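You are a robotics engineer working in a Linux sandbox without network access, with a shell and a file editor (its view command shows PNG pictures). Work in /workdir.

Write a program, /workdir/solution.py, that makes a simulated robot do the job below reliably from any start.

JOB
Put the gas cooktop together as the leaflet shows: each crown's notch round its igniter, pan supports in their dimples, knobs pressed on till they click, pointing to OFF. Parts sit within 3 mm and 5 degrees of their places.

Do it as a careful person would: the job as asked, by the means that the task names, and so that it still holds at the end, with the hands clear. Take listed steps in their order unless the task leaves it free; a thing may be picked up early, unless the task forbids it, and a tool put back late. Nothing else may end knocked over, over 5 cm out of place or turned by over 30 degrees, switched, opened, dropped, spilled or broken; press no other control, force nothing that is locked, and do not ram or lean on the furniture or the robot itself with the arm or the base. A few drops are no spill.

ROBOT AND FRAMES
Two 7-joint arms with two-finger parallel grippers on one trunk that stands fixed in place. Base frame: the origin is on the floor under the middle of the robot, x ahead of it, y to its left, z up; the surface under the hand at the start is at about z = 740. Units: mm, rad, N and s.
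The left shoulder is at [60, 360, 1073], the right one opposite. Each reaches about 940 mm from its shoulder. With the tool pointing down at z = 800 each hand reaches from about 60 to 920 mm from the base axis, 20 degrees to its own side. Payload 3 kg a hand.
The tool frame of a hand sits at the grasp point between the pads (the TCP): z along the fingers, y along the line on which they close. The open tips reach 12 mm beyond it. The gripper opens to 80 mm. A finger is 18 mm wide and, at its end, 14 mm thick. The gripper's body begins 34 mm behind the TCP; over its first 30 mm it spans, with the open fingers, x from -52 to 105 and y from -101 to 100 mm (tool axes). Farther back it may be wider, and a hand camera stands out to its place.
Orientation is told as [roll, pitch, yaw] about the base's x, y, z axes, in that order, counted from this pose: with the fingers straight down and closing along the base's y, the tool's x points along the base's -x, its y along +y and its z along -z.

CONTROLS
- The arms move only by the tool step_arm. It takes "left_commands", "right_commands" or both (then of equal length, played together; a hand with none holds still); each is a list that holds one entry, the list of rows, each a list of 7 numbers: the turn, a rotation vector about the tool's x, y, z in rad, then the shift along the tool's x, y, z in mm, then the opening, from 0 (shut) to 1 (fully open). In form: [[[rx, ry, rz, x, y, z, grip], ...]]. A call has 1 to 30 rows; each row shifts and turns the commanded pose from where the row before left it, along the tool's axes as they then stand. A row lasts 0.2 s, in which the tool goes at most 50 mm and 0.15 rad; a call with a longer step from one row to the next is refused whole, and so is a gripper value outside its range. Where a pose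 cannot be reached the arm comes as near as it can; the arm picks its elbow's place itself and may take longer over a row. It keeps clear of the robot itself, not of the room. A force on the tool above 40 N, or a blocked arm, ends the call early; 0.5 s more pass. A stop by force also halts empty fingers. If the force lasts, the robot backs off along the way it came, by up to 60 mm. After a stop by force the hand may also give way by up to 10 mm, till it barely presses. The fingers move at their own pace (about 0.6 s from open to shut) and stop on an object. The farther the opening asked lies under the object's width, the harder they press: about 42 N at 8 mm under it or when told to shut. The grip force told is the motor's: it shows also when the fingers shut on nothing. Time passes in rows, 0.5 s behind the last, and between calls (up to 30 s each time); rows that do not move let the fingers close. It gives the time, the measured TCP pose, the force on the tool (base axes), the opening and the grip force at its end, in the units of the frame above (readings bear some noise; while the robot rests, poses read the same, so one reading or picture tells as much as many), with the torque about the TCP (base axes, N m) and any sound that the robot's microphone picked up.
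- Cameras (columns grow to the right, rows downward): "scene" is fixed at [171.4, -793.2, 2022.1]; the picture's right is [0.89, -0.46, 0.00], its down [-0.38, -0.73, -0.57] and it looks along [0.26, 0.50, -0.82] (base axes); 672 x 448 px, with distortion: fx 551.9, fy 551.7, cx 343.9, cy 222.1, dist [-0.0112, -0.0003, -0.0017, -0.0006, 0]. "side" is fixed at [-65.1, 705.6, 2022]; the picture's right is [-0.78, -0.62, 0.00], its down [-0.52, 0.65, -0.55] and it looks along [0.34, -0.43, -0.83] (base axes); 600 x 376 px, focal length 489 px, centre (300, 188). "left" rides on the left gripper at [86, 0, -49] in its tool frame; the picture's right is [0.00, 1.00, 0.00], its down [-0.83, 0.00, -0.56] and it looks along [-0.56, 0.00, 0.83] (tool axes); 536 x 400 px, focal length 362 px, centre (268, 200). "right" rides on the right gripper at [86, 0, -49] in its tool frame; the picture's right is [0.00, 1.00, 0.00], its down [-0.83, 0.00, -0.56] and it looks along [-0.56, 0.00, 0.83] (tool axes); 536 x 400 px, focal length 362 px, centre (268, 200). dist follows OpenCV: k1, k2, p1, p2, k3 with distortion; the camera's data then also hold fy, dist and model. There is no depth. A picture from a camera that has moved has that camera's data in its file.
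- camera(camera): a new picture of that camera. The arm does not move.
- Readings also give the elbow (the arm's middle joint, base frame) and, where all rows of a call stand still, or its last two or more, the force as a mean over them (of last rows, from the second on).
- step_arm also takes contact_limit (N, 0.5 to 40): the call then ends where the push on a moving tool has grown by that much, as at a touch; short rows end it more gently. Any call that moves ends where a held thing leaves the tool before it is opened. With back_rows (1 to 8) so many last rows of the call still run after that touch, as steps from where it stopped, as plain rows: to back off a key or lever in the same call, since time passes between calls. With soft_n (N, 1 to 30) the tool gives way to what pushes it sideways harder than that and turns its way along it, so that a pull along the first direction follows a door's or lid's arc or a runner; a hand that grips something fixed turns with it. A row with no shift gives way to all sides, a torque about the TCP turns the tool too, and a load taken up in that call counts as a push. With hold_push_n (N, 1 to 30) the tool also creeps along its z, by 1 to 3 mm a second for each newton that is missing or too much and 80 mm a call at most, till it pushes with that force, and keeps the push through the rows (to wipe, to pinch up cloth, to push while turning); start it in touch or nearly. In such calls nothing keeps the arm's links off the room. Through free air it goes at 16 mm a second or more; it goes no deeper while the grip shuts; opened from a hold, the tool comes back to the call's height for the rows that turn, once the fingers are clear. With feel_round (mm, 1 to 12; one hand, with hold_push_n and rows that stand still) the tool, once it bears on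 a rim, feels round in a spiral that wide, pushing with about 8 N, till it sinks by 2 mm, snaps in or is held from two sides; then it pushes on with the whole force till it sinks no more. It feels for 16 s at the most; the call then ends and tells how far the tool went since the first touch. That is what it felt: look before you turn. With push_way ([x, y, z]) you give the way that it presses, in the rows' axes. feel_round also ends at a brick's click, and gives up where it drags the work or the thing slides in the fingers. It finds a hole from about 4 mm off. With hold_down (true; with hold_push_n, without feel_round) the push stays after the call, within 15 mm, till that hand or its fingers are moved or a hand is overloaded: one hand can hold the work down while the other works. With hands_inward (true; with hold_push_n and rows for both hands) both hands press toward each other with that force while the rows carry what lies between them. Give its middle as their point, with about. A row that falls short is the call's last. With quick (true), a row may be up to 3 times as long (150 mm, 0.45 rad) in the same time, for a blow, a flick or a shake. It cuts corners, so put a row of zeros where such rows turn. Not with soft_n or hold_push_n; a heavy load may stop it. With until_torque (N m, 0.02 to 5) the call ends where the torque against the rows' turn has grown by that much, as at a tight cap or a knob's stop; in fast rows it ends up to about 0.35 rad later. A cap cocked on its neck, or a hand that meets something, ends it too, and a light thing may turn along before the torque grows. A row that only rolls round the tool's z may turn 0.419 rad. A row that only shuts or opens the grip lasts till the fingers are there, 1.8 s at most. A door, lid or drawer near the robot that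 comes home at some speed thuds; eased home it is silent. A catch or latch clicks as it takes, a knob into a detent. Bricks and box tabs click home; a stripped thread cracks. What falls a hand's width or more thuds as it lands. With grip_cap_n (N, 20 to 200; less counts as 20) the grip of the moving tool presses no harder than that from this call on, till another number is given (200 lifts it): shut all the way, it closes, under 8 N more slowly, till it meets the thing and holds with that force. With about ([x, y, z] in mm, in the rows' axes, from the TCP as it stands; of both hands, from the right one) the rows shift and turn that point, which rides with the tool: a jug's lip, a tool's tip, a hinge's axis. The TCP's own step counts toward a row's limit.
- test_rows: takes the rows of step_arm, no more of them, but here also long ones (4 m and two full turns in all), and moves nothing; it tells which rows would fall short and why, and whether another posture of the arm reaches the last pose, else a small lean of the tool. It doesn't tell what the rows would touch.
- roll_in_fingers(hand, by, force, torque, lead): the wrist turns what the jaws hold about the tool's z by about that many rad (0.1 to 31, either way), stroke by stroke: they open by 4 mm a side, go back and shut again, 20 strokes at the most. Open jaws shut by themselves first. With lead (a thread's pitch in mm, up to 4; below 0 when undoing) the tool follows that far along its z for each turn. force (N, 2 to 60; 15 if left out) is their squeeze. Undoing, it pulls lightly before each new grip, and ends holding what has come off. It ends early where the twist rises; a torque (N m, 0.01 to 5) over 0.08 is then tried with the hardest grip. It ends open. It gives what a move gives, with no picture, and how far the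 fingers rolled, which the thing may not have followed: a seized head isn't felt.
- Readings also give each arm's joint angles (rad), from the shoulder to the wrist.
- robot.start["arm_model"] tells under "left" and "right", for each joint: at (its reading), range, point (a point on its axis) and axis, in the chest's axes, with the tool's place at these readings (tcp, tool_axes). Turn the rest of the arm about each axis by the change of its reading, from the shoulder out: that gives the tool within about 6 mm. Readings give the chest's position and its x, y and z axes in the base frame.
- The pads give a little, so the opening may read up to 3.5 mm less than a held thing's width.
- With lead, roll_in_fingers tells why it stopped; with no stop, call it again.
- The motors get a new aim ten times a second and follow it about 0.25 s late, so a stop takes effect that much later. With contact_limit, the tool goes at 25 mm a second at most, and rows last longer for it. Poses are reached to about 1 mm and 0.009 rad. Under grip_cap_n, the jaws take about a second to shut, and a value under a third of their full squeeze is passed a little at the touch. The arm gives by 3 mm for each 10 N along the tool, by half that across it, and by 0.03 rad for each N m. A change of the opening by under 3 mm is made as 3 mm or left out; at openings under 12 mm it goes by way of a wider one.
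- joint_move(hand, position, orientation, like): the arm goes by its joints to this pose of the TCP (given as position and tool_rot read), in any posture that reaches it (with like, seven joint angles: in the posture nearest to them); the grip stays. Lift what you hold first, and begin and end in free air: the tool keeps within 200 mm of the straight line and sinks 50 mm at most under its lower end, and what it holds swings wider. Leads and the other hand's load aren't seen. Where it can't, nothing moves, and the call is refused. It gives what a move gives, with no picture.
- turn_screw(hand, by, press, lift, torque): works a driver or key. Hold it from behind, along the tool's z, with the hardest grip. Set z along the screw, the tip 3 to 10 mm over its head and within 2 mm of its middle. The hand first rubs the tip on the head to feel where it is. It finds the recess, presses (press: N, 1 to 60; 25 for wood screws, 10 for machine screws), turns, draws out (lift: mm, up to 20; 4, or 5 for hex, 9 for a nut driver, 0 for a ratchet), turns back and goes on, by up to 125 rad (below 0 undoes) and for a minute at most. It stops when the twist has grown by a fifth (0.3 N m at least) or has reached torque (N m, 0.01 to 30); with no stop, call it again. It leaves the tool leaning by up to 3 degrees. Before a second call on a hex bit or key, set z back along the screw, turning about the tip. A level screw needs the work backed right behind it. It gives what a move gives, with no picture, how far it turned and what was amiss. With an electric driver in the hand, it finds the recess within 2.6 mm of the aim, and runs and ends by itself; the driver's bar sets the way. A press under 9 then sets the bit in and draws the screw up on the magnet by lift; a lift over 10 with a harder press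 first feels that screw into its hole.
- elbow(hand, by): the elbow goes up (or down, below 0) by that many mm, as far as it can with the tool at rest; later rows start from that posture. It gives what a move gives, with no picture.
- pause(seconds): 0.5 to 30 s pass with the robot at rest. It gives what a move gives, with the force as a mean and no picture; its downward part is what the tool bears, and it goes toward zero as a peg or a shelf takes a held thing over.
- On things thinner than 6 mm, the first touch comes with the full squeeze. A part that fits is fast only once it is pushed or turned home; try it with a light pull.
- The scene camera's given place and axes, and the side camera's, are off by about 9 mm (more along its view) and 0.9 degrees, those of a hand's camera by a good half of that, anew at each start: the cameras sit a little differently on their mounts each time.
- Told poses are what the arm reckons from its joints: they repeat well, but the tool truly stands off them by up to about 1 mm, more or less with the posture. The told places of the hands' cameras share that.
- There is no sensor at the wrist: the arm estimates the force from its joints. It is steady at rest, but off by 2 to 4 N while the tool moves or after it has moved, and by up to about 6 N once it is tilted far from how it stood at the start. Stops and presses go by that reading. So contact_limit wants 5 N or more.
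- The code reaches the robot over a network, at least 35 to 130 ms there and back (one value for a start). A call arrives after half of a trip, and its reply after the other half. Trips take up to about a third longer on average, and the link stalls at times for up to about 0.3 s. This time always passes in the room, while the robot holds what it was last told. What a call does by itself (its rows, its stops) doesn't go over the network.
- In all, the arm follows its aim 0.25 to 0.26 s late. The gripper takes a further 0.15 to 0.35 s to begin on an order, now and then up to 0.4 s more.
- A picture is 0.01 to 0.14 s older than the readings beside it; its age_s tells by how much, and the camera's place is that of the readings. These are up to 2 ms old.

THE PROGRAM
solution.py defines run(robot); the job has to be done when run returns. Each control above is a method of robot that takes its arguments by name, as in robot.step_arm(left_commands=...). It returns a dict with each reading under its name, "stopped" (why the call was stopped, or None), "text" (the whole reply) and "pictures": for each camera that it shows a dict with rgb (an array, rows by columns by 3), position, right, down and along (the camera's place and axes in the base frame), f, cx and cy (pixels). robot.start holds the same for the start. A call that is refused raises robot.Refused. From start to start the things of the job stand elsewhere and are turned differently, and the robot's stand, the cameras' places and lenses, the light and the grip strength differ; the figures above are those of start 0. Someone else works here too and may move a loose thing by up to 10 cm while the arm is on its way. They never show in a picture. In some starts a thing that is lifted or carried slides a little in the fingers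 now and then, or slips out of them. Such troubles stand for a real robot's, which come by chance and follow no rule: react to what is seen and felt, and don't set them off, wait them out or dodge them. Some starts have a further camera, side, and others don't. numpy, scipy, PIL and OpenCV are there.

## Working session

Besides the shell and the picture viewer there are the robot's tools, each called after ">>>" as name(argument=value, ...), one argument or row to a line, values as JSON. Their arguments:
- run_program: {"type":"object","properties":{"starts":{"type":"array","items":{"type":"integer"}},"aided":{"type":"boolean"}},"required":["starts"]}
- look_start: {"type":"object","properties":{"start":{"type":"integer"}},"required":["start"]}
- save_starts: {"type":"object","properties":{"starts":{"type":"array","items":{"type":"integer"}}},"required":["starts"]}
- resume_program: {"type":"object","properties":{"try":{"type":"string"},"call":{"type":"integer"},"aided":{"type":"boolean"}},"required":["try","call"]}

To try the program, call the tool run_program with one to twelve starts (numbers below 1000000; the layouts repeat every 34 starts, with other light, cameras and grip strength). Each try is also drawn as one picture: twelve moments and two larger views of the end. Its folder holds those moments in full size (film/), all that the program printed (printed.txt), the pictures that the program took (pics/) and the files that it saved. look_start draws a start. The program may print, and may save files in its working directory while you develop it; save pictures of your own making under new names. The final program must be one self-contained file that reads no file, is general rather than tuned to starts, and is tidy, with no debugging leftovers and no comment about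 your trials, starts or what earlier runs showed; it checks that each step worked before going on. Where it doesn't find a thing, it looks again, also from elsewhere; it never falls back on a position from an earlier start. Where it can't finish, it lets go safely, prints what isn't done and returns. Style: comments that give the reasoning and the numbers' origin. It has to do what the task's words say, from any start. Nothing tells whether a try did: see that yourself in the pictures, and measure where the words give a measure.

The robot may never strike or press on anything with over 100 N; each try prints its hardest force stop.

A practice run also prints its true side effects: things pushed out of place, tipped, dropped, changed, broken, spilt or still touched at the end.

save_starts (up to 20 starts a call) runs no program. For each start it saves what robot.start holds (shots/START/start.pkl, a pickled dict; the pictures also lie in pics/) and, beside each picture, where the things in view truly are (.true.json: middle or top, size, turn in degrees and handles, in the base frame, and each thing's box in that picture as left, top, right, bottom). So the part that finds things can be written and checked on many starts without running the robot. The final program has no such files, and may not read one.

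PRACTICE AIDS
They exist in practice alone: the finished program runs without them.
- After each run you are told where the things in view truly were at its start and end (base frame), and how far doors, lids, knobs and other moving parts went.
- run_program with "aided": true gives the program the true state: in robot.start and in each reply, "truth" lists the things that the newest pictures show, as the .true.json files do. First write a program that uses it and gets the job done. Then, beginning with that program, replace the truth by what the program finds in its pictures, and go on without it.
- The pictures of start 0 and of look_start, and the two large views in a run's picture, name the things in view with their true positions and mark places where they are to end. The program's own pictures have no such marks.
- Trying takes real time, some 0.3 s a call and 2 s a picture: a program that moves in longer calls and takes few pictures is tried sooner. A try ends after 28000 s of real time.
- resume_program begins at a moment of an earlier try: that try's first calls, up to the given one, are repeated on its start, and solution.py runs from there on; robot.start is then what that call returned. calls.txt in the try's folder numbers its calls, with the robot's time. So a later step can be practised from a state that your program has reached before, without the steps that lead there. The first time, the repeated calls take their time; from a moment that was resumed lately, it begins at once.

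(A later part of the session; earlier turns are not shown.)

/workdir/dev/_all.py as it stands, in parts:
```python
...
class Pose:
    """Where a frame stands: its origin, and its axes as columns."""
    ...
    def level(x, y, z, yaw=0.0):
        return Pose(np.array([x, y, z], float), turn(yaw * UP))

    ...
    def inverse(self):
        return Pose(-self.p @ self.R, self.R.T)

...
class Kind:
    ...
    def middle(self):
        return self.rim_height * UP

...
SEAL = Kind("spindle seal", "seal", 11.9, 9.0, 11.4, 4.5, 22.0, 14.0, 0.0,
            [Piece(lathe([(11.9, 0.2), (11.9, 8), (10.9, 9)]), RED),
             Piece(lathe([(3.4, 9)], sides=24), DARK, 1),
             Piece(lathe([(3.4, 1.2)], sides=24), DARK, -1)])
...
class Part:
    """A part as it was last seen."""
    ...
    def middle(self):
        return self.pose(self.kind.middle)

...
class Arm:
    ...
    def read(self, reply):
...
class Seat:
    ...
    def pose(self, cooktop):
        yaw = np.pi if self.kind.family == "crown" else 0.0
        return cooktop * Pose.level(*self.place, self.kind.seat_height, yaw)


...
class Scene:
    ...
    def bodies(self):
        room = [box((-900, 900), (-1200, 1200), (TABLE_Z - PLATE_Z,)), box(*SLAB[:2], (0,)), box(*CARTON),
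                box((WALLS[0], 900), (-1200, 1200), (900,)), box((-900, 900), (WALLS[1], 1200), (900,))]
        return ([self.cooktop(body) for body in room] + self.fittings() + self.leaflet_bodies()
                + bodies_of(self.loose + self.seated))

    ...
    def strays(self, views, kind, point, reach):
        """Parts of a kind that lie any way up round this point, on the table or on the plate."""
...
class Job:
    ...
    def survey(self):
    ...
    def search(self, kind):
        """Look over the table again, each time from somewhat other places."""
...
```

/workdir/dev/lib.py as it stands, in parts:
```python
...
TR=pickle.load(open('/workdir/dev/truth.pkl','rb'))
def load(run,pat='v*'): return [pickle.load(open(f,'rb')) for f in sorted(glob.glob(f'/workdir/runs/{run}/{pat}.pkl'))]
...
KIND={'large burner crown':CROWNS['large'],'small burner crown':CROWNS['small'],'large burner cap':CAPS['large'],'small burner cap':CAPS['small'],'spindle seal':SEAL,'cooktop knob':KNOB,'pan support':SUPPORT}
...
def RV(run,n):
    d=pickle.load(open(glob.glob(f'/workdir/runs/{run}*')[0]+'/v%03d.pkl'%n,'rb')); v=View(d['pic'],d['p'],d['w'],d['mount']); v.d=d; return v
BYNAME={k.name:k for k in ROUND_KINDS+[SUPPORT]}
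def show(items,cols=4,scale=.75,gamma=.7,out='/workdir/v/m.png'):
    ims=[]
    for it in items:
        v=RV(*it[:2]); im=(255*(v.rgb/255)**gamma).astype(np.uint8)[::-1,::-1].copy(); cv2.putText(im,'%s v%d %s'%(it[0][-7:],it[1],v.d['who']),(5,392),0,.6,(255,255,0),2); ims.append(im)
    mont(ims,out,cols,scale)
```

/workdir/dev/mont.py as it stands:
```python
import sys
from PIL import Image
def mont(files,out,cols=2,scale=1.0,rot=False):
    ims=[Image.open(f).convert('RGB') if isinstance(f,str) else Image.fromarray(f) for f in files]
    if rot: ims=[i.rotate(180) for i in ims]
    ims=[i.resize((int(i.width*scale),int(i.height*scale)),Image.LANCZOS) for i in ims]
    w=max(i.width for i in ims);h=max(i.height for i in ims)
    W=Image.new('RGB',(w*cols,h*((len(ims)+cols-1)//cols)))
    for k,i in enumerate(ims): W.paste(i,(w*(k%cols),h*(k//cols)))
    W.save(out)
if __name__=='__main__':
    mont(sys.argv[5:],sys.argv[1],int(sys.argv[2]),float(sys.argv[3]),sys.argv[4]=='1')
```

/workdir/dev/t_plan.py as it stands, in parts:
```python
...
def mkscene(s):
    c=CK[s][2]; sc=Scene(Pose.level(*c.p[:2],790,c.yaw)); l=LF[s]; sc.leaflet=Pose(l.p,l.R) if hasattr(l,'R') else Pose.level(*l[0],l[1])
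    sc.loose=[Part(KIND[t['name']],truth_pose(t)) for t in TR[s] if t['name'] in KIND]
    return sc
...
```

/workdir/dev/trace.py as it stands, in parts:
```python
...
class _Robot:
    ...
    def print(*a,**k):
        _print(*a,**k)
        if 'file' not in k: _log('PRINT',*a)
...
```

```bash
cd /workdir; cat dev/trace.py dev/inject.py dev/exp4.py dev/lib.py dev/ed.py dev/ev.sh dev/tq.sh dev/build.py dev/t_plan.py
```

```text
# ---- development tracing (not part of the final program)
import pickle as _pk, time as _t, sys as _sys, traceback as _tb
_LOG=open('trace.txt','w'); _N=[0]; _T=[0.0]; _TRUTH=[None]
def _log(*a): print('%5.0f'%_T[0],*a,file=_LOG,flush=True)
def _r(x,n=1): return np.round(np.asarray(x,float),n).tolist()
def _pp(P): return '%s rpy%s'%(_r(P.p),_r(Rotation.from_matrix(P.R).as_euler('xyz',degrees=True)))
def _who():
    f=_sys._getframe(2)
    while f and not (isinstance(f.f_locals.get('self'),Job) and f.f_code.co_name not in('find_way','travel','w','<genexpr>','<listcomp>')): f=f.f_back
    return f.f_code.co_name if f else '?'
class _Robot:
    def __init__(s,r): s.r=r; s.start=r.start; s.Refused=r.Refused; s.calls=0
    def step_arm(s,**k):
        r=s.r.step_arm(**k); s.calls+=1; _T[0]=r['time']; side='left' if 'left_commands' in k else 'right'
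        o={a:b for a,b in k.items() if 'commands' not in a}
        _log(' #%d'%s.calls,_who(),side[0],len(k[side+'_commands'][0]),o or '',r[side+'_position'],_r(np.degrees(r[side+'_tool_rot'])),'f',r[side+'_force'],'w',r[side+'_gripper_width'],'e',_r(r[side+'_elbow'],0),r.get('heard',''),(r['stopped'] or '')[:130])
        return r
    def test_rows(s,**k):
        r=s.r.test_rows(**k); s.calls+=1
        if 'fall short' in r['text']: _log('  test_rows',r['text'][:300])
        return r
    def camera(s,**k):
        r=s.r.camera(**k); s.calls+=1; s.pic=r['pictures'][k['camera']]; _TRUTH[0]=r.get('truth'); return r
    def __getattr__(s,n): return getattr(s.r,n)
_look=Arm.look
def look(self):
    v=_look(self); _N[0]+=1; w=_who(); v.n=_N[0]
    _pk.dump(dict(pic=self.robot.pic,p=self.tool.p,w=self.opening,mount=self.mount,side=self.side,truth=_TRUTH[0],who=w,load=self.load and self.load.kind.name,hold=self.load and (self.hold.p,self.hold.R),
        ck=_JOB[0].scene and (_JOB[0].scene.cooktop.p,_JOB[0].scene.cooktop.yaw),seated=[(p.kind.name,p.pose.p,p.pose.R) for p in _JOB[0].scene.seated] if _JOB[0].scene else [],loose=[(p.kind.name,p.pose.p,p.pose.R) for p in _JOB[0].scene.loose] if _JOB[0].scene else []),open('v%03d.pkl'%_N[0],'wb'))
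    _log(' LOOK v%03d'%_N[0],w); return v
Arm.look=look
_fit=fit_shape
def fit_shape(views,shape,pose,*a,**k):
    f=_fit(views,shape,pose,*a,**k); w=_sys._getframe(1).f_code.co_name
    if w=='<genexpr>': w='refit'
    if not w.startswith('find'): _log('    fit',w,'m%.2f n%d'%(f.match,f.count),'d',_pp(Pose(f.pose.p-pose.p,f.pose.R@pose.R.T)),'->',_r(f.pose.p),_r(np.degrees(f.pose.yaw)))
    return f
def _wrap(name,after):
    fn=getattr(Job,name)
    def w(self,*a,**k):
        r=fn(self,*a,**k); after(self,r,*a); return r
    setattr(Job,name,w)
def _true(kind,p):
    c=[t for t in _TRUTH[0] or [] if kind.family in t['name'] and np.hypot(*(np.array(t['centre'][:2])-p[:2]))<30]
    return [(t['centre'],t['yaw'],t['tilt'],t['foot_top_z']) for t in c]
_wrap('calibrate',lambda s,r,arm,v:_log('CAL',arm.side,_r(arm.mount[:3]),_r(arm.mount[3:],4),_pp(s.scene.cooktop)))
_wrap('survey',lambda s,r:_log('SURVEY leaflet',s.scene.leaflet and _pp(s.scene.leaflet),*['\n      %s %s %.0f m%.2f'%(p.kind.name,_r(p.pose.p[:2],0),np.degrees(p.pose.yaw),p.match) for p in s.scene.loose]))
_wrap('choose',lambda s,r,seat:_log('CHOOSE',seat.name,r[0].arm.side,'c%.1f'%r[0].cost,_r(r[0].at[:3]),_r(np.degrees(r[0].at[3:])),'direct' if r[0].direct else 'STAGE'))
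_wrap('check_hold',lambda s,r,arm,v:_log('    hold',_r(arm.hold.p),'part',_pp(v.tool*arm.hold),_true(arm.load.kind,v.tool.p)))
_wrap('inspect',lambda s,r,arm,seat,part:_log('SEATED',seat.name,_true(seat.kind,part.pose.p)))
_wrap('look_round',lambda s,r,arm,k,p:_log('ROUND',k.name,_r(p,0),[(_r(q.middle),_r(np.degrees(q.pose.tilt),0),_r(q.match,2)) for q in s.scene.loose if q.kind is k],[(t['centre'],t['tilt']) for t in _TRUTH[0] or [] if k.family in t['name']]))
_JOB=[None]; _print=print
def run(robot):
    global print
    def print(*a,**k):
        _print(*a,**k)
        if 'file' not in k: _log('PRINT',*a)
    t=_t.time(); R=_Robot(robot); _JOB[0]=Job(R)
    try: _JOB[0].run()
    except Exception: print(_tb.format_exc()[-700:])
    _print('time %.0f real %.0f cpu %.0f calls %d pics %d'%(_T[0],_t.time()-t,_t.process_time(),R.calls,_N[0]))
# dev: make parts slip out at random during carries, with a random twist of the hand
import random as _rnd
_go=Arm.go; _LEFT={}
def go(self,*path,**k):
    if self.load and _sys._getframe(1).f_code.co_name=='find_way' and apart(self.at,path[-1])>120:
        if not _LEFT: _rnd.seed(int(abs(self.robot.start['right_position'][0])*10)+SEED)
        kind=self.load.kind; n=_LEFT.setdefault(kind,2 if kind in(SEAL,KNOB,SUPPORT) else 1)
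        if n and _rnd.random()<RATE:
            _LEFT[kind]-=1
            st=list(between([self.at,*path],20.)); i=_rnd.randrange(3,max(len(st)-2,4))
            _go(self,*[p for p in path if 0],st[0]) if 0 else None
            for ch in np.array_split(st[:i],len(st[:i])//28+1): self.play(ch)
            if kind is not SUPPORT:
                at=self.at.copy(); tw=at+stance((0,0,12),0,_rnd.uniform(-.7,.35)-at[4])
                if Relief(_JOB[0].scene.bodies()).clearance(arm_points(self,tw,80)) and self.can_follow([tw]): self.move(tw)
            _log('INJECT',kind.name,_r(self.at[:3]),_r(np.degrees(self.at[3:])))
            d=heading(_rnd.uniform(0,6.3))*_rnd.uniform(0,16)
            self.grip=80; self.play([self.at+stance(d*j,0) for j in (1,2,3)]); self.grip=0; self.stay(3)
            raise Setback('injected slip')
    return _go(self,*path,**k)
Arm.go=go
SEED=0; RATE=.7
# dev: turn each round part over before it is installed
_fill=Job.fill
def fill(self,seat):
    if seat.kind is not SUPPORT and not seat.name.startswith('near'):
        try:
            g=self.take(seat); k=seat.kind
            arm=self.hand_over(g.arm)
            _log('FLIPPED in hand',arm.side,arm.opening,_pp(arm.hold))
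            arm.look()
            foot=Part(k,arm.tool*arm.hold).foot
            arm.hold=arm.tool.inverse()*Pose.level(*foot,0)
            at=staging_stance(arm,self.arms,seat,self.scene)
            self.travel(arm,raised(at,30)); part=arm.load; self.put_down(arm)
            self.scene.loose.remove(part); self.fallen.add(k); self.look_round(arm,k,part.middle)
        except (Setback,self.refusal) as e: print('spoil',seat.name,e)
    _fill(self,seat)
Job.fill=fill
import glob,pickle,os,sys,time
sys.path.insert(0,'/workdir/dev')
from mont import mont
_src=''.join(open(f).read() for f in sorted(glob.glob('/workdir/src/*.py')))
open(f'/tmp/_all{os.getpid()}.py','w').write(_src); import shutil; shutil.copy(f'/tmp/_all{os.getpid()}.py',f'/workdir/dev/_t{os.getpid()}'); os.replace(f'/workdir/dev/_t{os.getpid()}','/workdir/dev/_all.py'); os.remove(f'/tmp/_all{os.getpid()}.py')
from _all import *
View.rgb=property(lambda v:(v.levels/2)**2/110-6)
TR=pickle.load(open('/workdir/dev/truth.pkl','rb'))
def load(run,pat='v*'): return [pickle.load(open(f,'rb')) for f in sorted(glob.glob(f'/workdir/runs/{run}/{pat}.pkl'))]
def mkview(v,mount=np.zeros(6)): return View(v['pic'],v['p'],v.get('w',80.),mount)
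def survey_raw(s): return load(os.path.basename(sorted(glob.glob(f'/workdir/runs/0[01]*_start{s+34}'))[0]),'s[0-3]*')
def overlay(view,shape,pose,z=3,crop=True,gamma=.7,im=None,pad=25):
    pl,px,n,e=outline(view,shape,pose,None)
    if im is None: im=cv2.resize((255*(view.rgb/255)**gamma).astype(np.uint8),None,fx=z,fy=z,interpolation=cv2.INTER_CUBIC)
    for p in px: cv2.circle(im,tuple(int(round(((c+.5)*z-.5)*4)) for c in p),3,(0,255,0),-1,shift=2)
    if crop and len(px):
        a=np.maximum((px.min(0)-pad)*z,0).astype(int); b=((px.max(0)+pad)*z).astype(int); im=im[a[1]:b[1],a[0]:b[0]]
    return np.ascontiguousarray(im[::-1,::-1]) if crop is not None else im
CK=pickle.load(open('/workdir/dev/ck.pkl','rb'))
KIND={'large burner crown':CROWNS['large'],'small burner crown':CROWNS['small'],'large burner cap':CAPS['large'],'small burner cap':CAPS['small'],'spindle seal':SEAL,'cooktop knob':KNOB,'pan support':SUPPORT}
def survey(s):
    mL,mR,cL,cR=CK[s]
    if s in(2,20): mR=np.zeros(6)
    return [mkview(v,(mL,mR)[k%2]) for k,v in enumerate(survey_raw(s))],Pose.level(*cL.p[:2],790,cL.yaw)
def truth_pose(t):
    return Pose.level(*t['centre'][:2],t['foot_top_z'][0],np.radians(t['yaw']+(90 if 'knob' in t['name'] else -90 if 'crown' in t['name'] else 0)))
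def RV(run,n):
    d=pickle.load(open(glob.glob(f'/workdir/runs/{run}*')[0]+'/v%03d.pkl'%n,'rb')); v=View(d['pic'],d['p'],d['w'],d['mount']); v.d=d; return v
BYNAME={k.name:k for k in ROUND_KINDS+[SUPPORT]}
def show(items,cols=4,scale=.75,gamma=.7,out='/workdir/v/m.png'):
    ims=[]
    for it in items:
        v=RV(*it[:2]); im=(255*(v.rgb/255)**gamma).astype(np.uint8)[::-1,::-1].copy(); cv2.putText(im,'%s v%d %s'%(it[0][-7:],it[1],v.d['who']),(5,392),0,.6,(255,255,0),2); ims.append(im)
    mont(ims,out,cols,scale)
def sub(p,pairs):
    p='/workdir/'+p; s=open(p).read()
    for a,b in pairs:
        assert a in s,(p,a)
        s=s.replace(a,b)
    open(p,'w').write(s)
def cut(p,start,end,new):
    p='/workdir/'+p; s=open(p).read(); i=s.index(start); j=s.index(end,i) if end else len(s)
    open(p,'w').write(s[:i]+new+s[j:])
#!/bin/bash
grep -n -E "INJECT|ROUND|SEATED|PRINT" /workdir/runs/$1*/trace.txt | sed 's/, /,/g; s/\.0\b//g; s/  */ /g; s/pan support over the/sup/; s/the commanded pose.*//' | awk '{k=$0; sub(/^[0-9]*: *[0-9]*/,"",k); if(k!=p)print; p=k}' | cut -c1-${2:-210}
#!/bin/bash
# usage: tq.sh run first last
sed -n "$2,$3p" /workdir/runs/$1*/trace.txt | cut -c1-200 | sed 's/stopped in row \([0-9]*\) (.* hand): the force on the tool changed.*/TOUCH\1/; s/stopped in row \([0-9]*\) (.* hand): the held thing left.*/LEFT\1/; s/contact_limit/cl/; s/, /,/g; s/-0\.0\b/0/g; s/\.0\b//g; s/  */ /g'
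import glob,sys
src=''.join(open(f).read() for f in sorted(glob.glob('/workdir/src/*.py')))
for extra in sys.argv[1:]: src+='\n\n'+open(extra).read()
open('/workdir/solution.py','w').write(src.rstrip()+'\n')
print(len(src.splitlines()),'lines')
import sys; sys.path.insert(0,'/workdir/dev')
from lib import *
np.set_printoptions(precision=0,suppress=True,linewidth=200)
LF=pickle.load(open('/workdir/dev/lf.pkl','rb'))
class Rb: start=pickle.load(open(sorted(glob.glob('/workdir/shots/*/start.pkl'))[0],'rb'))
def mkscene(s):
    c=CK[s][2]; sc=Scene(Pose.level(*c.p[:2],790,c.yaw)); l=LF[s]; sc.leaflet=Pose(l.p,l.R) if hasattr(l,'R') else Pose.level(*l[0],l[1])
    sc.loose=[Part(KIND[t['name']],truth_pose(t)) for t in TR[s] if t['name'] in KIND]
    return sc
def route(arm,goal,sc,lowest):
    t=time.time(); p=next(routes(arm,goal,Relief(sc.bodies()),lowest),None); arm.at=goal
    return 'NOROUTE' if p is None else 'z%d'%max(a[2] for a in p[:4])
if __name__=='__main__':
  for s in map(int,sys.argv[1:]):
    t0=time.time(); sc=mkscene(s); arms=[Arm(Rb,'right'),Arm(Rb,'left')]; out=[]
    for a in arms: a.at=stance((330,480*a.outward,900),0)
    for seat in sc.seats:
        for k in range(3):
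            opts=[(g,p) for p in sc.loose if p.kind is seat.kind for g in grips(arms,p,seat,sc)[:1]]
            if not opts: out.append(f'{seat.name}: NOGRIP'); break
            g,p=min(opts,key=lambda o:o[0].cost); a=g.arm
            a.grip=a.opening=gaping(p.kind); r1=route(a,raised(g.at,70),sc,870); a.at=g.at
            a.load=p; a.hold=tool_pose(stance(g.at[:3],*g.at[3:5])).inverse()*p.pose; sc.loose.remove(p); a.grip=a.opening=p.kind.grip_width
            if g.direct:
                c,pose,at=best_setting(a,p.kind,a.hold,like_poses(p.kind,seat.pose(sc.cooktop)),sc.relief_round(p.kind,seat.pose(sc.cooktop).p))
                r2=route(a,raised(at,30),sc,800+p.kind.grip_height); a.at=raised(at,50); a.load=None; p.pose=pose; seat.part=p
                if g.cost>11 or 'NO' in r1+r2 or max(int(r[1:]) for r in (r1,r2) if r[0]=='z')>(1000 if 'crown' in seat.name else 900): out.append(f'{seat.name}: {a.side} cost {g.cost:.0f} {r1} {r2}')
                break
            st=staging_stance(a,arms,seat,sc)
            if st is None: out.append(f'{seat.name}: NOSTAGE'); a.load=None; break
            r2=route(a,raised(st[2],30),sc,800+p.kind.grip_height); a.load=None; p0=p.pose.p; p.pose=st[1]; sc.loose.append(p)
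            out.append(f'{seat.name}: stage {a.side[0]} {np.degrees(g.at[3:]).round()} c{g.cost:.0f} {r1} {r2}')
    print(s,'%.0fs'%(time.time()-t0),' | '.join(out),flush=True)
```

```bash
cd /workdir; cat > dev/t_elbow.py <<'EOF'
import re,glob,sys,numpy as np
import matplotlib; matplotlib.use('Agg')
EOF
python -c "import matplotlib" 2>&1 | tail -1
cat > dev/t_elbow.py <<'EOF'
import re,glob,sys,numpy as np
rows=[]
for f in sorted(sum([glob.glob(f'/workdir/runs/{r}*/trace.txt') for r in sys.argv[1:]],[])):
    for l in open(f):
        m=re.match(r'\s*\d+\s+#(\d+) (\w+) ([lr]) \d+ .*?\[([^\]]*)\] \[([^\]]*)\] f .* e \[([^\]]*)\]',l)
        if m: rows.append((f.split('/')[-2],int(m[1]),m[2],m[3],*[eval('['+m[i]+']') for i in (4,5,6)]))
last=None
for r in rows:
    if r[3]=='l' and r[6][1]>500 and (r[0],r[2],round(r[6][1],-1))!=last:
        last=(r[0],r[2],round(r[6][1],-1)); print(r[0][-2:],r[1],r[2],np.round(r[4]).astype(int).tolist(),np.round(r[5]).astype(int).tolist(),'e',np.round(r[6]).astype(int).tolist())
EOF
python dev/t_elbow.py 021 020 | awk 'NR%2==0' | head -70; python - <<'EOF'
import pickle,glob,numpy as np
s=pickle.load(open(sorted(glob.glob('/workdir/shots/*/start.pkl'))[0],'rb'))
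m=s['arm_model']['left']
for k,v in m.items(): print(k,np.round(v,3).tolist())
EOF
```

```text
ModuleNotFoundError: No module named 'matplotlib'
54 308 clasp [354, 762, 786] [0, 0, 33] e [174, 530, 1328]
56 290 close_on [424, 341, 787] [0, 0, -96] e [195, 506, 1333]
56 314 look_from [455, 375, 1185] [0, 30, 0] e [142, 572, 1307]
56 338 look_from [401, 296, 1185] [0, 29, 0] e [145, 587, 1292]
56 349 look_from [439, 163, 1184] [0, 29, 0] e [221, 508, 1316]
56 359 take [427, 331, 1186] [0, 29, 0] e [145, 584, 1295]
56 369 take [407, 342, 1158] [1, 23, -1] e [83, 578, 1315]
56 379 take [369, 386, 1098] [2, 10, -1] e [-35, 571, 1303]
57 334 take [340, 475, 1059] [0, 0, 0] e [-132, 559, 1247]
58 317 take [340, 524, 1060] [0, 0, 0] e [-139, 517, 1279]
59 124 take [339, 575, 1063] [0, 0, 0] e [-139, 524, 1274]
59 181 close_on [771, 507, 826] [0, 0, 10] e [315, 542, 1165]
59 186 line_up [756, 492, 854] [0, 0, 8] e [302, 544, 1192]
59 189 line_up [758, 510, 866] [0, 10, 8] e [323, 526, 1171]
59 196 look_round [678, 541, 1018] [0, 26, 9] e [299, 519, 1228]
59 202 close_on [702, 491, 826] [0, 0, 10] e [273, 563, 1215]
59 205 clasp [702, 491, 755] [0, 0, 10] e [291, 567, 1175]
59 210 put_home [455, 210, 826] [0, -1, -30] e [235, 506, 1307]
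59 215 take [372, 413, 857] [0, 0, -75] e [41, 524, 1355]
at [0.177, -0.246, 0.138, 2.515, 0.044, 0.871, 0.282]
range [[-2.862, 2.862], [-1.728, 1.728], [-2.862, 2.862], [0.105, 3.037], [-2.862, 2.862], [-0.576, 3.124], [-3.648, 2.077]]
point [[60.0, 360.0, 0.0], [60.0, 360.0, 0.0], [-15.7, 373.5, 306.5], [60.3, 348.4, 326.4], [392.4, 248.3, 142.1], [392.4, 248.3, 142.1], [477.0, 223.7, 35.1]]
axis [[0.0, 0.0, -1.0], [0.176, 0.984, 0.0], [0.24, -0.043, -0.97], [0.306, 0.952, 0.034], [-0.735, 0.213, 0.644], [0.279, 0.96, 0.0], [-0.0, 0.0, 1.0]]Traceback (most recent call last):
  File "<stdin>", line 4, in <module>
    return _wrapfunc(a, 'round', decimals=decimals, out=out)
    return _wrapit(obj, method, *args, **kwds)
    result = getattr(arr, method)(*args, **kwds)
numpy._core._exceptions._UFuncOutputCastingError: Cannot cast ufunc 'multiply' output from dtype('float64') to dtype('bool') with casting rule 'same_kind'
```

```bash
cd /workdir; cat > dev/seq.py <<'EOF'
import re,glob,sys,numpy as np
run,side,a,b=sys.argv[1],sys.argv[2],int(sys.argv[3]),int(sys.argv[4])
for l in open(glob.glob(f'/workdir/runs/{run}*/trace.txt')[0]):
    m=re.match(r'\s*\d+\s+#(\d+) (\w+) ([lr]) \d+ .*?\[([^\]]*)\] \[([^\]]*)\] f .* e \[([^\]]*)\](.*)',l)
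    if m and m[3]==side and a<=int(m[1])<=b:
        v=[np.round(eval('['+m[i]+']')).astype(int).tolist() for i in (4,5,6)]
        print(m[1],m[2],*[','.join(map(str,x)) for x in v],m[7].strip()[:60])
EOF
python dev/seq.py 021_start56 l 0 400 | awk '{k=$3 $4 $5; if(k!=p)print; p=k}' | head -90; grep -m3 test_rows runs/021_start56/trace.txt | cut -c1-400
```

```text
2 run 408,51,1060 0,0,0 57,346,1399 
3 look_from 340,420,1060 0,0,0 -137,416,1328 
33 look_from 451,115,1185 0,29,0 130,326,1390 
36 look_from 451,427,1185 0,29,0 85,380,1398 
39 look_from 662,424,1200 0,14,0 249,356,1339 
42 look_from 661,116,1203 0,14,0 281,268,1296 
45 calibrate 432,62,981 0,0,-21 103,326,1395 
48 calibrate 482,36,900 0,0,-1 174,266,1364 
51 calibrate 507,25,850 0,0,-81 223,254,1335 
54 calibrate 526,43,901 0,0,-161 216,290,1351 
57 take 597,229,830 0,0,-90 258,316,1329 
60 close_on 596,230,830 0,0,-91 257,316,1330 
61 close_on 596,230,760 0,0,-90 297,307,1291 
63 close_on 596,230,761 0,0,-91 297,308,1292 
64 clasp 596,230,760 0,0,-91 297,308,1292 
66 line_up 550,144,839 0,0,-71 233,287,1340 
68 line_up 551,145,850 0,14,-70 233,265,1333 
69 line_up 556,147,850 0,14,-70 235,265,1332 
70 line_up 556,147,851 0,14,-70 235,265,1332 
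73 look_round 518,76,1018 0,26,-70 186,264,1359 
76 look_round 632,115,1018 0,26,-71 251,248,1313 
79 look_from 413,150,1185 0,29,0 89,354,1398 
82 look_from 414,459,1186 0,29,0 49,404,1396 
85 look_from 625,459,1201 0,14,0 214,359,1361 
88 look_from 625,148,1200 0,14,0 224,282,1344 
91 look_round 613,83,1018 0,26,0 263,241,1300 
94 look_round 612,204,1018 0,27,0 248,281,1328 
97 look_round 704,290,1018 0,26,0 324,302,1257 
100 look_round 701,373,1018 0,26,1 324,329,1262 
103 look_round 614,85,1018 0,26,1 265,245,1299 
106 look_round 611,207,1017 0,26,0 246,282,1330 
109 look_from 339,424,1059 0,0,0 -138,449,1317 
141 take 559,144,882 0,0,-6 202,271,1353 
144 close_on 558,144,882 0,0,-7 201,270,1353 
145 close_on 558,144,810 0,0,-7 236,242,1322 
149 line_up 506,60,840 0,0,10 196,226,1338 
151 line_up 506,60,833 0,0,10 199,223,1335 
152 put_home 505,60,813 0,-1,10 207,214,1326 stopped in row 11 (left hand): the force on the tool changed
154 let_go 505,60,868 0,-1,10 183,240,1351 
157 take 340,425,1060 0,0,0 -135,486,1303 
199 take 721,308,825 0,0,0 311,250,1250 
202 close_on 721,308,825 0,0,0 310,249,1251 
203 close_on 721,308,756 0,0,0 334,249,1211 
205 clasp 721,308,756 0,0,0 335,249,1211 
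207 line_up 506,60,845 0,0,-40 184,214,1337 
209 line_up 505,60,840 0,0,-40 186,213,1336 
210 put_home 506,60,826 0,0,-40 192,206,1329 stopped in row 9 (left hand): the force on the tool changed 
212 let_go 506,60,881 0,0,-40 172,235,1353 
215 take 339,425,1060 0,0,0 -136,491,1299 
260 take 459,299,857 0,0,-6 149,335,1386 
264 take 339,425,1059 0,0,0 -135,498,1296 
284 take 424,341,857 0,0,-96 121,497,1363 
288 close_on 424,341,786 0,0,-96 196,504,1332 
290 close_on 424,341,787 0,0,-96 195,506,1333 
291 clasp 424,341,787 0,0,-96 194,506,1333 
293 line_up 474,76,892 0,0,-92 226,373,1354 
294 line_up 477,32,892 0,0,-92 262,376,1329 
298 look_round 417,-20,1019 0,26,-92 309,347,1284 
311 look_from 453,99,1185 0,29,0 224,436,1345 
314 look_from 455,375,1185 0,30,0 142,572,1307 
317 look_from 665,376,1202 0,14,0 276,483,1285 
330 look_from 482,155,1186 0,29,0 241,474,1320 
333 look_from 481,401,1186 0,30,0 166,580,1290 stopped in row 7 (left hand): the arm was blocked (forearm o
335 look_from 401,107,1185 0,29,0 209,478,1339 
338 look_from 401,296,1185 0,29,0 145,587,1292 stopped in row 6 (left hand): the arm was blocked (forearm o
340 look_from 492,102,1185 0,29,0 262,432,1320 
343 look_from 493,398,1185 0,29,0 170,566,1301 
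346 look_from 703,398,1201 0,14,0 318,441,1256 
349 look_from 439,163,1184 0,29,0 221,508,1316 
352 look_from 437,326,1185 0,29,0 153,578,1298 stopped in row 6 (left hand): the arm was blocked (forearm o
354 look_from 428,100,1185 0,29,0 221,459,1339 
357 look_from 428,331,1187 0,29,0 146,584,1295 stopped in row 8 (left hand): the arm was blocked (forearm o
359 take 427,331,1186 0,29,0 145,584,1295 stopped in row 2 (left hand): the arm was blocked (forearm o
361 take 426,331,1184 0,29,0 134,575,1308 stopped in row 2 (left hand): the arm was blocked (forearm o
363 take 420,333,1177 1,27,-1 125,582,1304 stopped in row 2 (left hand): the arm was blocked (forearm o
365 take 420,333,1177 1,27,0 117,572,1314 stopped in row 2 (left hand): the arm was blocked (forearm o
367 take 414,338,1166 1,25,-1 96,569,1322 stopped in row 2 (left hand): the arm was blocked (forearm o
369 take 407,342,1158 1,23,-1 83,578,1315 stopped in row 2 (left hand): the arm was blocked (forearm o
371 take 406,343,1156 2,23,-1 73,565,1327 stopped in row 2 (left hand): the arm was blocked (forearm o
373 take 398,352,1143 2,20,-1 50,565,1327 stopped in row 2 (left hand): the arm was blocked (forearm o
375 take 391,357,1132 2,18,-2 28,561,1329 stopped in row 2 (left hand): the arm was blocked (forearm o
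377 take 382,371,1117 2,14,-1 -2,559,1324 stopped in row 2 (left hand): the arm was blocked; the comma
379 take 369,386,1098 2,10,-1 -35,571,1303 stopped in row 3 (left hand): the arm was blocked; the comma
381 take 341,425,1060 0,0,0 -115,569,1253 stopped in row 4 (left hand): the arm was blocked; the comma
  444   test_rows left hand would fall short: row 3, 4, 5 (row 3: joint 1 at its end (1 is at the shoulder); short by 117.0 mm and 0.0 rad; another posture of the arm reaches the last pose)
  444   test_rows left hand would fall short: row 3, 4, 5 (row 3: joint 1 at its end (1 is at the shoulder); short by 48.0 mm and 0.0 rad; another posture of the arm reaches the last pose)
  444   test_rows left hand would fall short: row 3, 4, 5 (row 3: joint 1 at its end (1 is at the shoulder); short by 129.0 mm and 0.0 rad; another posture of the arm reaches the last pose)
```

```bash
cd /workdir
cat >> dev/lib.py <<'EOF'
import re
def scene_of(run,v):
    d=v.d; sc=Scene(Pose.level(*d['ck'][0],d['ck'][1]))
    t=open(glob.glob(f'/workdir/runs/{run}*')[0]+'/trace.txt').read(); m=re.search(r'SURVEY leaflet (\[.*?\]) rpy(\[.*?\])',t)
    if m: sc.leaflet=Pose.level(*eval(m[1]),np.radians(eval(m[2])[2]))
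    sc.loose=[Part(BYNAME[n],Pose(p,R)) for n,p,R in d['loose']]
    for n,p,R in d['seated']:
        seat=min((s for s in sc.seats if s.kind.name==n),key=lambda s:np.linalg.norm(s.pose(sc.cooktop).p-p)); seat.part=Part(BYNAME[n],Pose(p,R))
    return sc
def rounds(pat):
    out=[]
    for f in sorted(glob.glob(f'/workdir/runs/{pat}*/trace.txt')):
        looks=[]
        for l in open(f):
            m=re.search(r'LOOK v(\d+)',l)
            if m: looks.append(int(m[1]))
            m=re.search(r'ROUND ([a-z ]+) (\[.*?\])',l)
            if m: out.append((f.split('/')[-2],m[1],np.array(eval(m[2])),looks[-2:]))
    return out
def truths(v,kind): return [t for t in v.d['truth'] or [] if KIND.get(t['name']) is kind]
EOF
cat > dev/t_round.py <<'EOF'
import sys; sys.path.insert(0,'/workdir/dev')
from lib import *
from multiprocessing import Pool
def one(r):
    run,name,p,ns=r; k=BYNAME[name]; vs=[RV(run,n) for n in ns]; sc=scene_of(run,vs[-1]); t0=time.time()
    known=[q.middle for q in sc.loose+sc.seated if q.kind is k]
    tr={tuple(t['centre']):t for v in vs for t in truths(v,k) if all(np.linalg.norm(np.array(t['centre'][:2])-m[:2])>8 for m in known)}.values()
    f=sorted(sc.strays(vs,k,p,220),key=lambda q:-q.match); s=''
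    for t in tr:
        c=np.array(t['centre']); d=np.hypot(*(c-p)[:2])
        hit=[q for q in f if np.linalg.norm((q.middle-c)[:2])<8]
        if d<260: s+=' T%s tilt%d d%d -> %s;'%(c.round().astype(int).tolist(),t['tilt'],d,'m%.2f tilt%d'%(hit[0].match,np.degrees(hit[0].pose.tilt)) if hit else 'MISS')
        f=[q for q in f if q not in hit]
    return '%s v%s %s%s FP %s %.0fs'%(run[:3]+run[-3:],ns[0],name,s,['%.2f/%d'%(q.match,np.degrees(q.pose.tilt)) for q in f[:3]],time.time()-t0)
if __name__=='__main__':
    R=sum([rounds(a) for a in sys.argv[1:]],[])
    with Pool(2) as P:
        for s in P.imap(one,R): print(s.replace("'",'').replace(', ',','),flush=True)
EOF
export OMP_NUM_THREADS=1 OPENBLAS_NUM_THREADS=1; timeout 570 python dev/t_round.py 021
```

```text
021t54 v21 large crown T[416,497,802] tilt6 d15 -> m0.81 tilt0; FP [] 7s
021t54 v24 large crown T[416,497,802] tilt6 d1 -> m0.78 tilt0; FP [] 6s
021t54 v27 large crown T[416,497,802] tilt6 d2 -> m0.82 tilt0; FP [0.44/57] 6s
021t54 v32 large crown T[471,476,801] tilt0 d59 -> MISS; FP [] 8s
021t54 v38 large crown T[471,476,801] tilt0 d1 -> MISS; FP [] 6s
021t54 v40 large crown T[471,476,801] tilt0 d1 -> MISS; FP [] 5s
021t54 v42 large crown T[471,476,801] tilt0 d1 -> MISS; FP [] 6s
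021t54 v48 large crown T[471,476,801] tilt0 d242 -> MISS; FP [] 6s
021t54 v50 large crown FP [0.43/94] 3s
021t54 v52 large crown FP [] 3s
021t54 v58 large crown FP [] 5s
021t54 v60 large crown FP [] 2s
021t54 v62 large crown FP [] 6s
021t54 v68 large crown T[471,476,801] tilt0 d1 -> MISS; FP [] 7s
021t54 v70 large crown T[471,476,801] tilt0 d1 -> MISS; FP [] 6s
021t54 v72 large crown FP [0.53/55] 2s
021t54 v76 small crown T[534,191,801] tilt0 d38 -> m0.89 tilt0; FP [] 5s
021t54 v90 pan support T[331,689,786] tilt11 d44 -> m0.67 tilt11; FP [] 8s
021t54 v94 pan support T[376,192,822] tilt6 d23 -> m0.82 tilt6; FP [] 8s
021t54 v105 spindle seal T[501,99,801] tilt90 d60 -> m0.71 tilt87; FP [] 1s
021t54 v109 spindle seal T[556,40,751] tilt90 d32 -> m0.83 tilt89; FP [] 1s
021t54 v115 spindle seal T[502,99,801] tilt90 d1 -> m0.52 tilt86; FP [] 1s
021t55 v20 large crown T[490,244,802] tilt4 d27 -> MISS; FP [] 3s
021t55 v26 large crown T[490,244,802] tilt4 d0 -> MISS; FP [] 6s
021t55 v28 large crown T[490,244,802] tilt4 d1 -> MISS; FP [] 6s
021t55 v30 large crown FP [0.46/55] 6s
021t55 v34 small crown T[391,2,801] tilt0 d71 -> m0.90 tilt0; FP [0.49/125] 9s
021t55 v46 pan support T[456,-49,822] tilt6 d50 -> m0.52 tilt6; FP [] 4s
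021t55 v50 pan support T[408,118,829] tilt8 d42 -> MISS; T[405,115,829] tilt8 d43 -> MISS; FP [] 6s
021t55 v67 spindle seal FP [0.95/180] 1s
021t55 v71 spindle seal FP [0.95/180] 1s
021t55 v98 spindle seal T[391,-246,745] tilt180 d56 -> m0.91 tilt180; FP [] 1s
021t55 v103 spindle seal FP [0.92/180] 3s
021t55 v109 knob T[529,-181,807] tilt94 d38 -> m0.78 tilt92; FP [0.50/53,0.47/51] 8s
021t55 v113 knob T[666,-272,753] tilt180 d69 -> m0.79 tilt180; FP [] 6s
021t56 v20 large crown T[558,143,801] tilt0 d4 -> MISS; FP [] 6s
021t56 v26 large crown T[558,143,801] tilt0 d0 -> MISS; FP [] 5s
021t56 v28 large crown FP [] 2s
021t56 v30 large crown T[558,143,801] tilt0 d3 -> MISS; FP [] 4s
021t56 v36 large crown T[558,143,801] tilt0 d15 -> MISS; FP [] 4s
021t56 v39 large crown T[558,143,801] tilt0 d161 -> m0.83 tilt0; FP [] 5s
021t56 v47 small crown T[617,-471,751] tilt0 d67 -> m0.81 tilt2; FP [] 7s
021t56 v59 small cap T[514,-184,796] tilt0 d6 -> m0.89 tilt0; FP [] 2s
021t56 v90 knob T[443,-689,753] tilt0 d189 -> MISS; FP [] 1s
021t56 v94 knob T[627,-372,758] tilt95 d28 -> m0.80 tilt94; FP [] 2s
021t57 v24 small crown T[661,-306,757] tilt166 d72 -> m0.84 tilt166; FP [0.59/83] 4s
021t57 v27 small crown T[661,-306,757] tilt166 d61 -> m0.79 tilt166; FP [0.48/72,0.44/89,0.44/76] 9s
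021t57 v30 small crown FP [] 4s
021t57 v36 small crown FP [0.54/57,0.53/78,0.49/64] 7s
021t57 v40 large cap T[599,418,746] tilt180 d55 -> m1.00 tilt180; FP [] 3s
021t57 v73 pan support T[391,362,762] tilt0 d9 -> m0.87 tilt0; FP [] 9s
021t57 v86 spindle seal T[663,-285,744] tilt0 d5 -> MISS; FP [] 2s
021t57 v92 spindle seal T[663,-285,744] tilt0 d166 -> MISS; FP [0.42/155] 3s
021t57 v95 spindle seal FP [] 3s
021t57 v104 spindle seal T[663,-285,744] tilt0 d17 -> MISS; FP [] 2s
021t57 v110 spindle seal FP [] 3s
021t58 v20 large crown T[590,170,813] tilt2 d34 -> MISS; FP [] 4s
021t58 v26 large crown T[590,170,813] tilt2 d0 -> MISS; FP [] 3s
021t58 v28 large crown T[590,170,813] tilt2 d41 -> MISS; FP [] 4s
021t58 v30 large crown T[590,170,813] tilt2 d187 -> m0.75 tilt3; FP [] 5s
021t58 v43 large cap T[662,386,746] tilt0 d87 -> m1.00 tilt0; FP [0.49/56] 6s
021t58 v51 small cap T[720,-410,746] tilt0 d21 -> m1.00 tilt0; FP [] 2s
021t58 v60 pan support T[550,337,787] tilt12 d39 -> m0.56 tilt12; FP [] 9s
021t58 v70 pan support T[691,500,762] tilt0 d21 -> m0.88 tilt0; T[749,303,798] tilt21 d212 -> m0.68 tilt20; FP [] 6s
021t59 v26 small crown T[663,-133,751] tilt180 d59 -> m0.91 tilt180; FP [0.47/118,0.46/93] 7s
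021t59 v29 small crown T[663,-133,751] tilt180 d138 -> m0.83 tilt180; FP [0.42/120,0.40/84] 8s
021t59 v32 small crown T[663,-133,751] tilt180 d78 -> m0.86 tilt180; FP [0.44/95,0.41/66] 7s
021t59 v35 small crown T[663,-133,751] tilt180 d117 -> m0.84 tilt180; FP [0.41/97] 8s
021t59 v38 small crown T[663,-133,751] tilt180 d67 -> m0.86 tilt180; FP [0.52/93,0.43/93] 6s
021t59 v41 small crown T[663,-133,751] tilt180 d72 -> m0.86 tilt180; FP [] 6s
021t59 v44 small crown T[663,-133,751] tilt180 d77 -> m0.89 tilt180; FP [0.40/75] 4s
021t59 v48 large cap T[702,491,746] tilt0 d58 -> m1.00 tilt0; FP [] 3s
021t59 v61 spindle seal T[587,-209,745] tilt180 d29 -> m0.85 tilt0; FP [0.59/86,0.42/180] 2s
021t59 v67 spindle seal T[624,-228,745] tilt180 d93 -> m0.80 tilt132; FP [0.42/180] 2s
```

```bash
cd /workdir; python - <<'EOF'
import sys; sys.path.insert(0,'/workdir/dev')
from lib import *
show([('021_start54',38),('021_start55',26),('021_start56',20),('021_start58',26),('021_start57',86),('021_start57',87),('021_start55',50),('021_start59',67)],cols=4,scale=.8)
EOF
```

```text
(no output)
```

View /workdir/v/m.png

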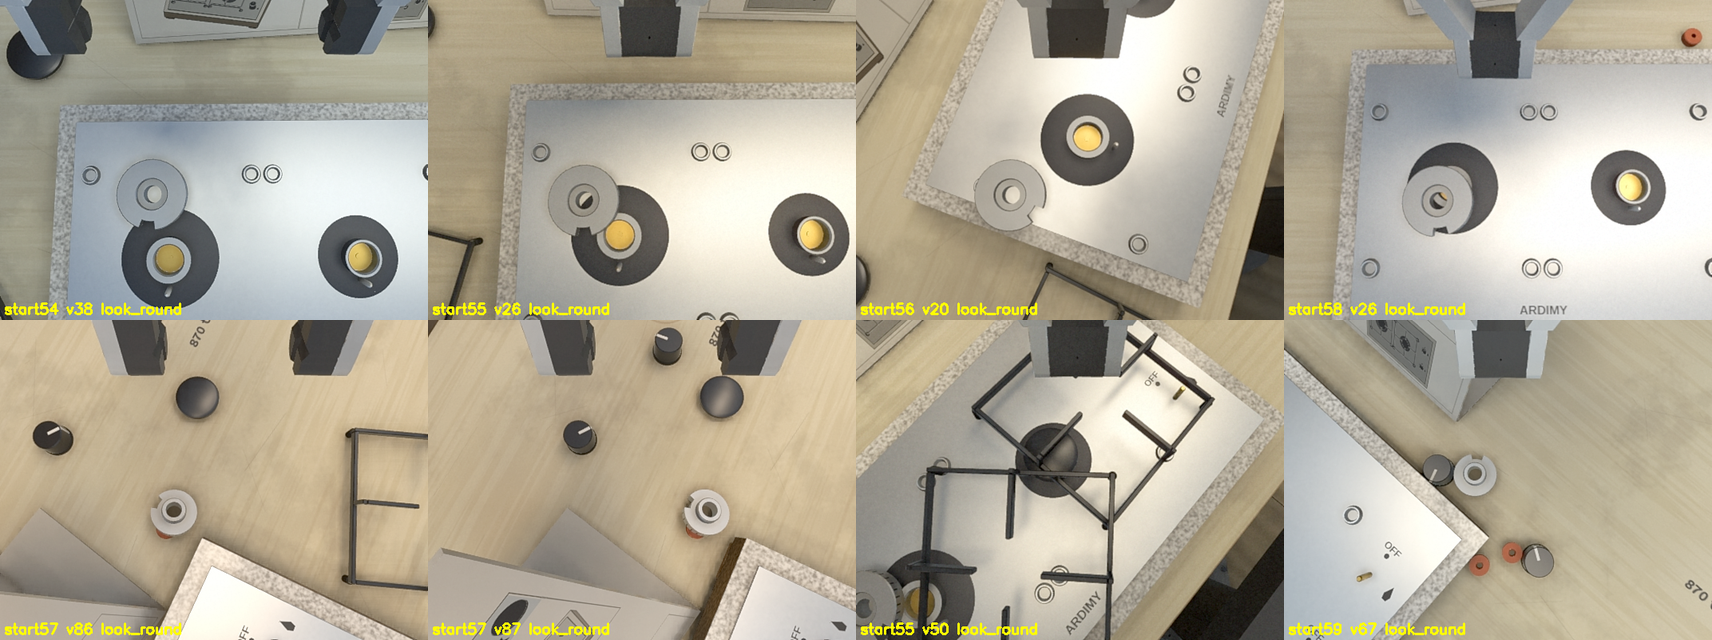

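```bash
cd /workdir; cat > dev/t_map.py <<'EOF'
import sys; sys.path.insert(0,'/workdir/dev')
from t_plan import *
def draw(sc,extra=(),s=.9):
    im=np.full((int(900*s),int(1500*s),3),255,np.uint8); P=lambda p:np.c_[(700-p[:,1])*s,(1150-p[:,0])*s].round().astype(np.int32)
    for b in sorted(sc.bodies(),key=lambda b:b[:,2].max()):
        z=b[:,2].max()
        if z<741 or z>1200: continue
        c=int(np.clip(230-(z-740)*.7,30,230)); cv2.fillConvexPoly(im,cv2.convexHull(P(b)),(c,c,c))
    for p in sc.loose:
        if p.kind is SEAL: cv2.circle(im,tuple(P(p.middle[None])[0].tolist()),int(12*s),(255,0,0),-1)
    for b in extra:
        for q in P(b): cv2.circle(im,tuple(q.tolist()),1,(0,0,255),-1)
    return im
if __name__=='__main__':
    ims=[]
    for s in (2,30):
        sc=mkscene(s); print(s,sc.cooktop.p,sc.leaflet.p,np.degrees(sc.leaflet.yaw),[(sc.leaflet.inverse()(p.middle),p.middle) for p in sc.loose if p.kind is SEAL]); ims.append(draw(sc,s=.5))
    for s in (2,30):
        vs,_=survey(s)
        for v in vs:
            c=[t for t in TR[s] if 'seal' in t['name']]; 
        ims+= [cv2.resize((255*(v.rgb/255)**.8).astype(np.uint8)[::-1,::-1],(750,450)) for v in ([vs[4 if s==2 else 5]])]
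    mont(ims,'/workdir/v/m.png',2,1)
EOF
python dev/t_map.py; ls shots | head -50; ls shots/2 shots/pics 2>/dev/null | head
```

```text
2 [406. 269. 790.] [599. 330. 740.] -3.3138446230216716 [(array([ 247., -192.,    5.]), array([834., 124., 744.])), (array([ -95., -573.,    4.]), array([ 471., -236.,  744.]))]
30 [452.   9. 790.] [641.  57. 740.] -3.3351863012967877 [(array([-150., -320.,    4.]), array([ 473., -254.,  744.])), (array([  14., -252.,    4.]), array([ 641., -196.,  744.]))]
0
1
10
11
12
13
14
15
16
17
18
19
2
20
21
22
23
24
25
26
27
28
29
3
30
31
32
33
4
5
6
7
8
9
shots/2:
pics
start.pkl
```

View /workdir/v/m.png

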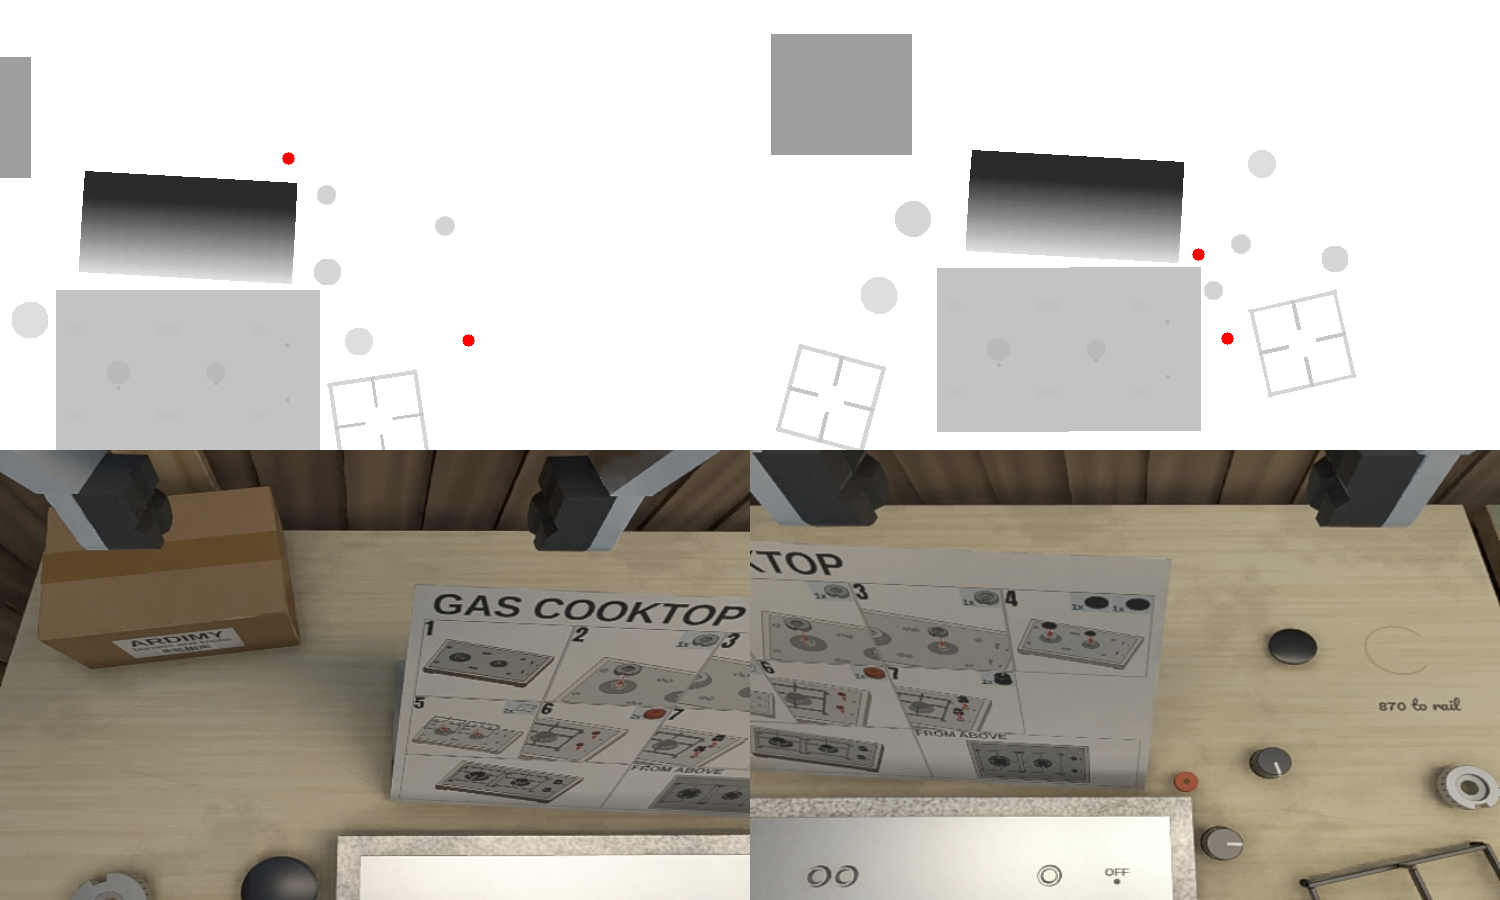

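>>> look_start(
  start=2,
)

```text
time: 0.0
left_position: [406.8, 430.8, 1018.0]
left_tool_rot: [0.0, 0.0, 0.0]
left_force: [0.0, 0.0, 0.0]
left_wrist_torque: [0.0, 0.0, 0.0]
left_gripper_width: 80.0
left_finger_force: 0.1
left_joint angles: [-0.22, -0.541, 0.017, 2.747, 0.012, 0.937, -0.211]
left_elbow: [-30.1, 338.2, 1386.0]
right_position: [479.3, 74.7, 1026.8]
right_tool_rot: [0.0, 0.0, 0.0]
right_force: [0.0, 0.0, 0.0]
right_wrist_torque: [0.0, 0.0, 0.0]
right_gripper_width: 80.0
right_finger_force: 0.1
right_joint angles: [0.717, 0.208, 0.091, 1.916, -0.023, 1.018, 0.819]
right_elbow: [165.0, -258.8, 1365.0]
chest position: [-0.1, -0.1, 1073.0]
chest axes: [[1.0, 0.0, 0.0], [0.0, 1.0, 0.0], [0.0, 0.0, 1.0]]
pictures: runs/022_start2/pics/000_scene.png, runs/022_start2/pics/000_right.png, runs/022_start2/pics/000_left.png, runs/022_start2/pics/000_side.png
```

```bash
cd /workdir; python - <<'EOF'
import sys; sys.path.insert(0,'/workdir/dev')
from lib import *
print([ (t['name']) for t in TR[2]]); print([t for t in TR[2] if 'leaf' in t['name'] or 'manual' in t['name'] or 'sheet' in t['name']])
import json
from PIL import Image
ims=[]
for s in (2,30,23,5):
    d=pickle.load(open(f'shots/{s}/start.pkl','rb'))
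    LF=pickle.load(open('dev/lf.pkl','rb'))[s]; L=Pose(LF.p,LF.R) if hasattr(LF,'R') else Pose.level(*LF[0],LF[1])
    for cam in ('scene','side'):
        if cam not in d['pictures']: continue
        p=d['pictures'][cam]; c=L((90,0,100))-np.array(p['position']); z=c@np.array(p['along']); u=p['cx']+p['f']*(c@np.array(p['right']))/z; v=p['cy']+p['f']*(c@np.array(p['down']))/z
        im=Image.fromarray(p['rgb']).crop((u-100,v-85,u+100,v+85)).resize((500,425),Image.BICUBIC); ims.append(np.array(im))
mont(ims[:6],'v/m.png',3,1)
EOF
```

```text
['large burner crown', 'large burner cap', 'pan support', 'spindle seal', 'small burner crown', 'small burner cap', 'pan support', 'spindle seal', 'cooktop knob', 'cooktop knob', 'leaflet']
[{'name': 'leaflet', 'centre': [693.0, 321.0, 873.0], 'size': [420.0, 193.0, 265.0], 'yaw': -93.0, 'tilt': 0, 'foot_top_z': [740.0, 1005.0], 'box': [250, 45, 413, 197]}]
```

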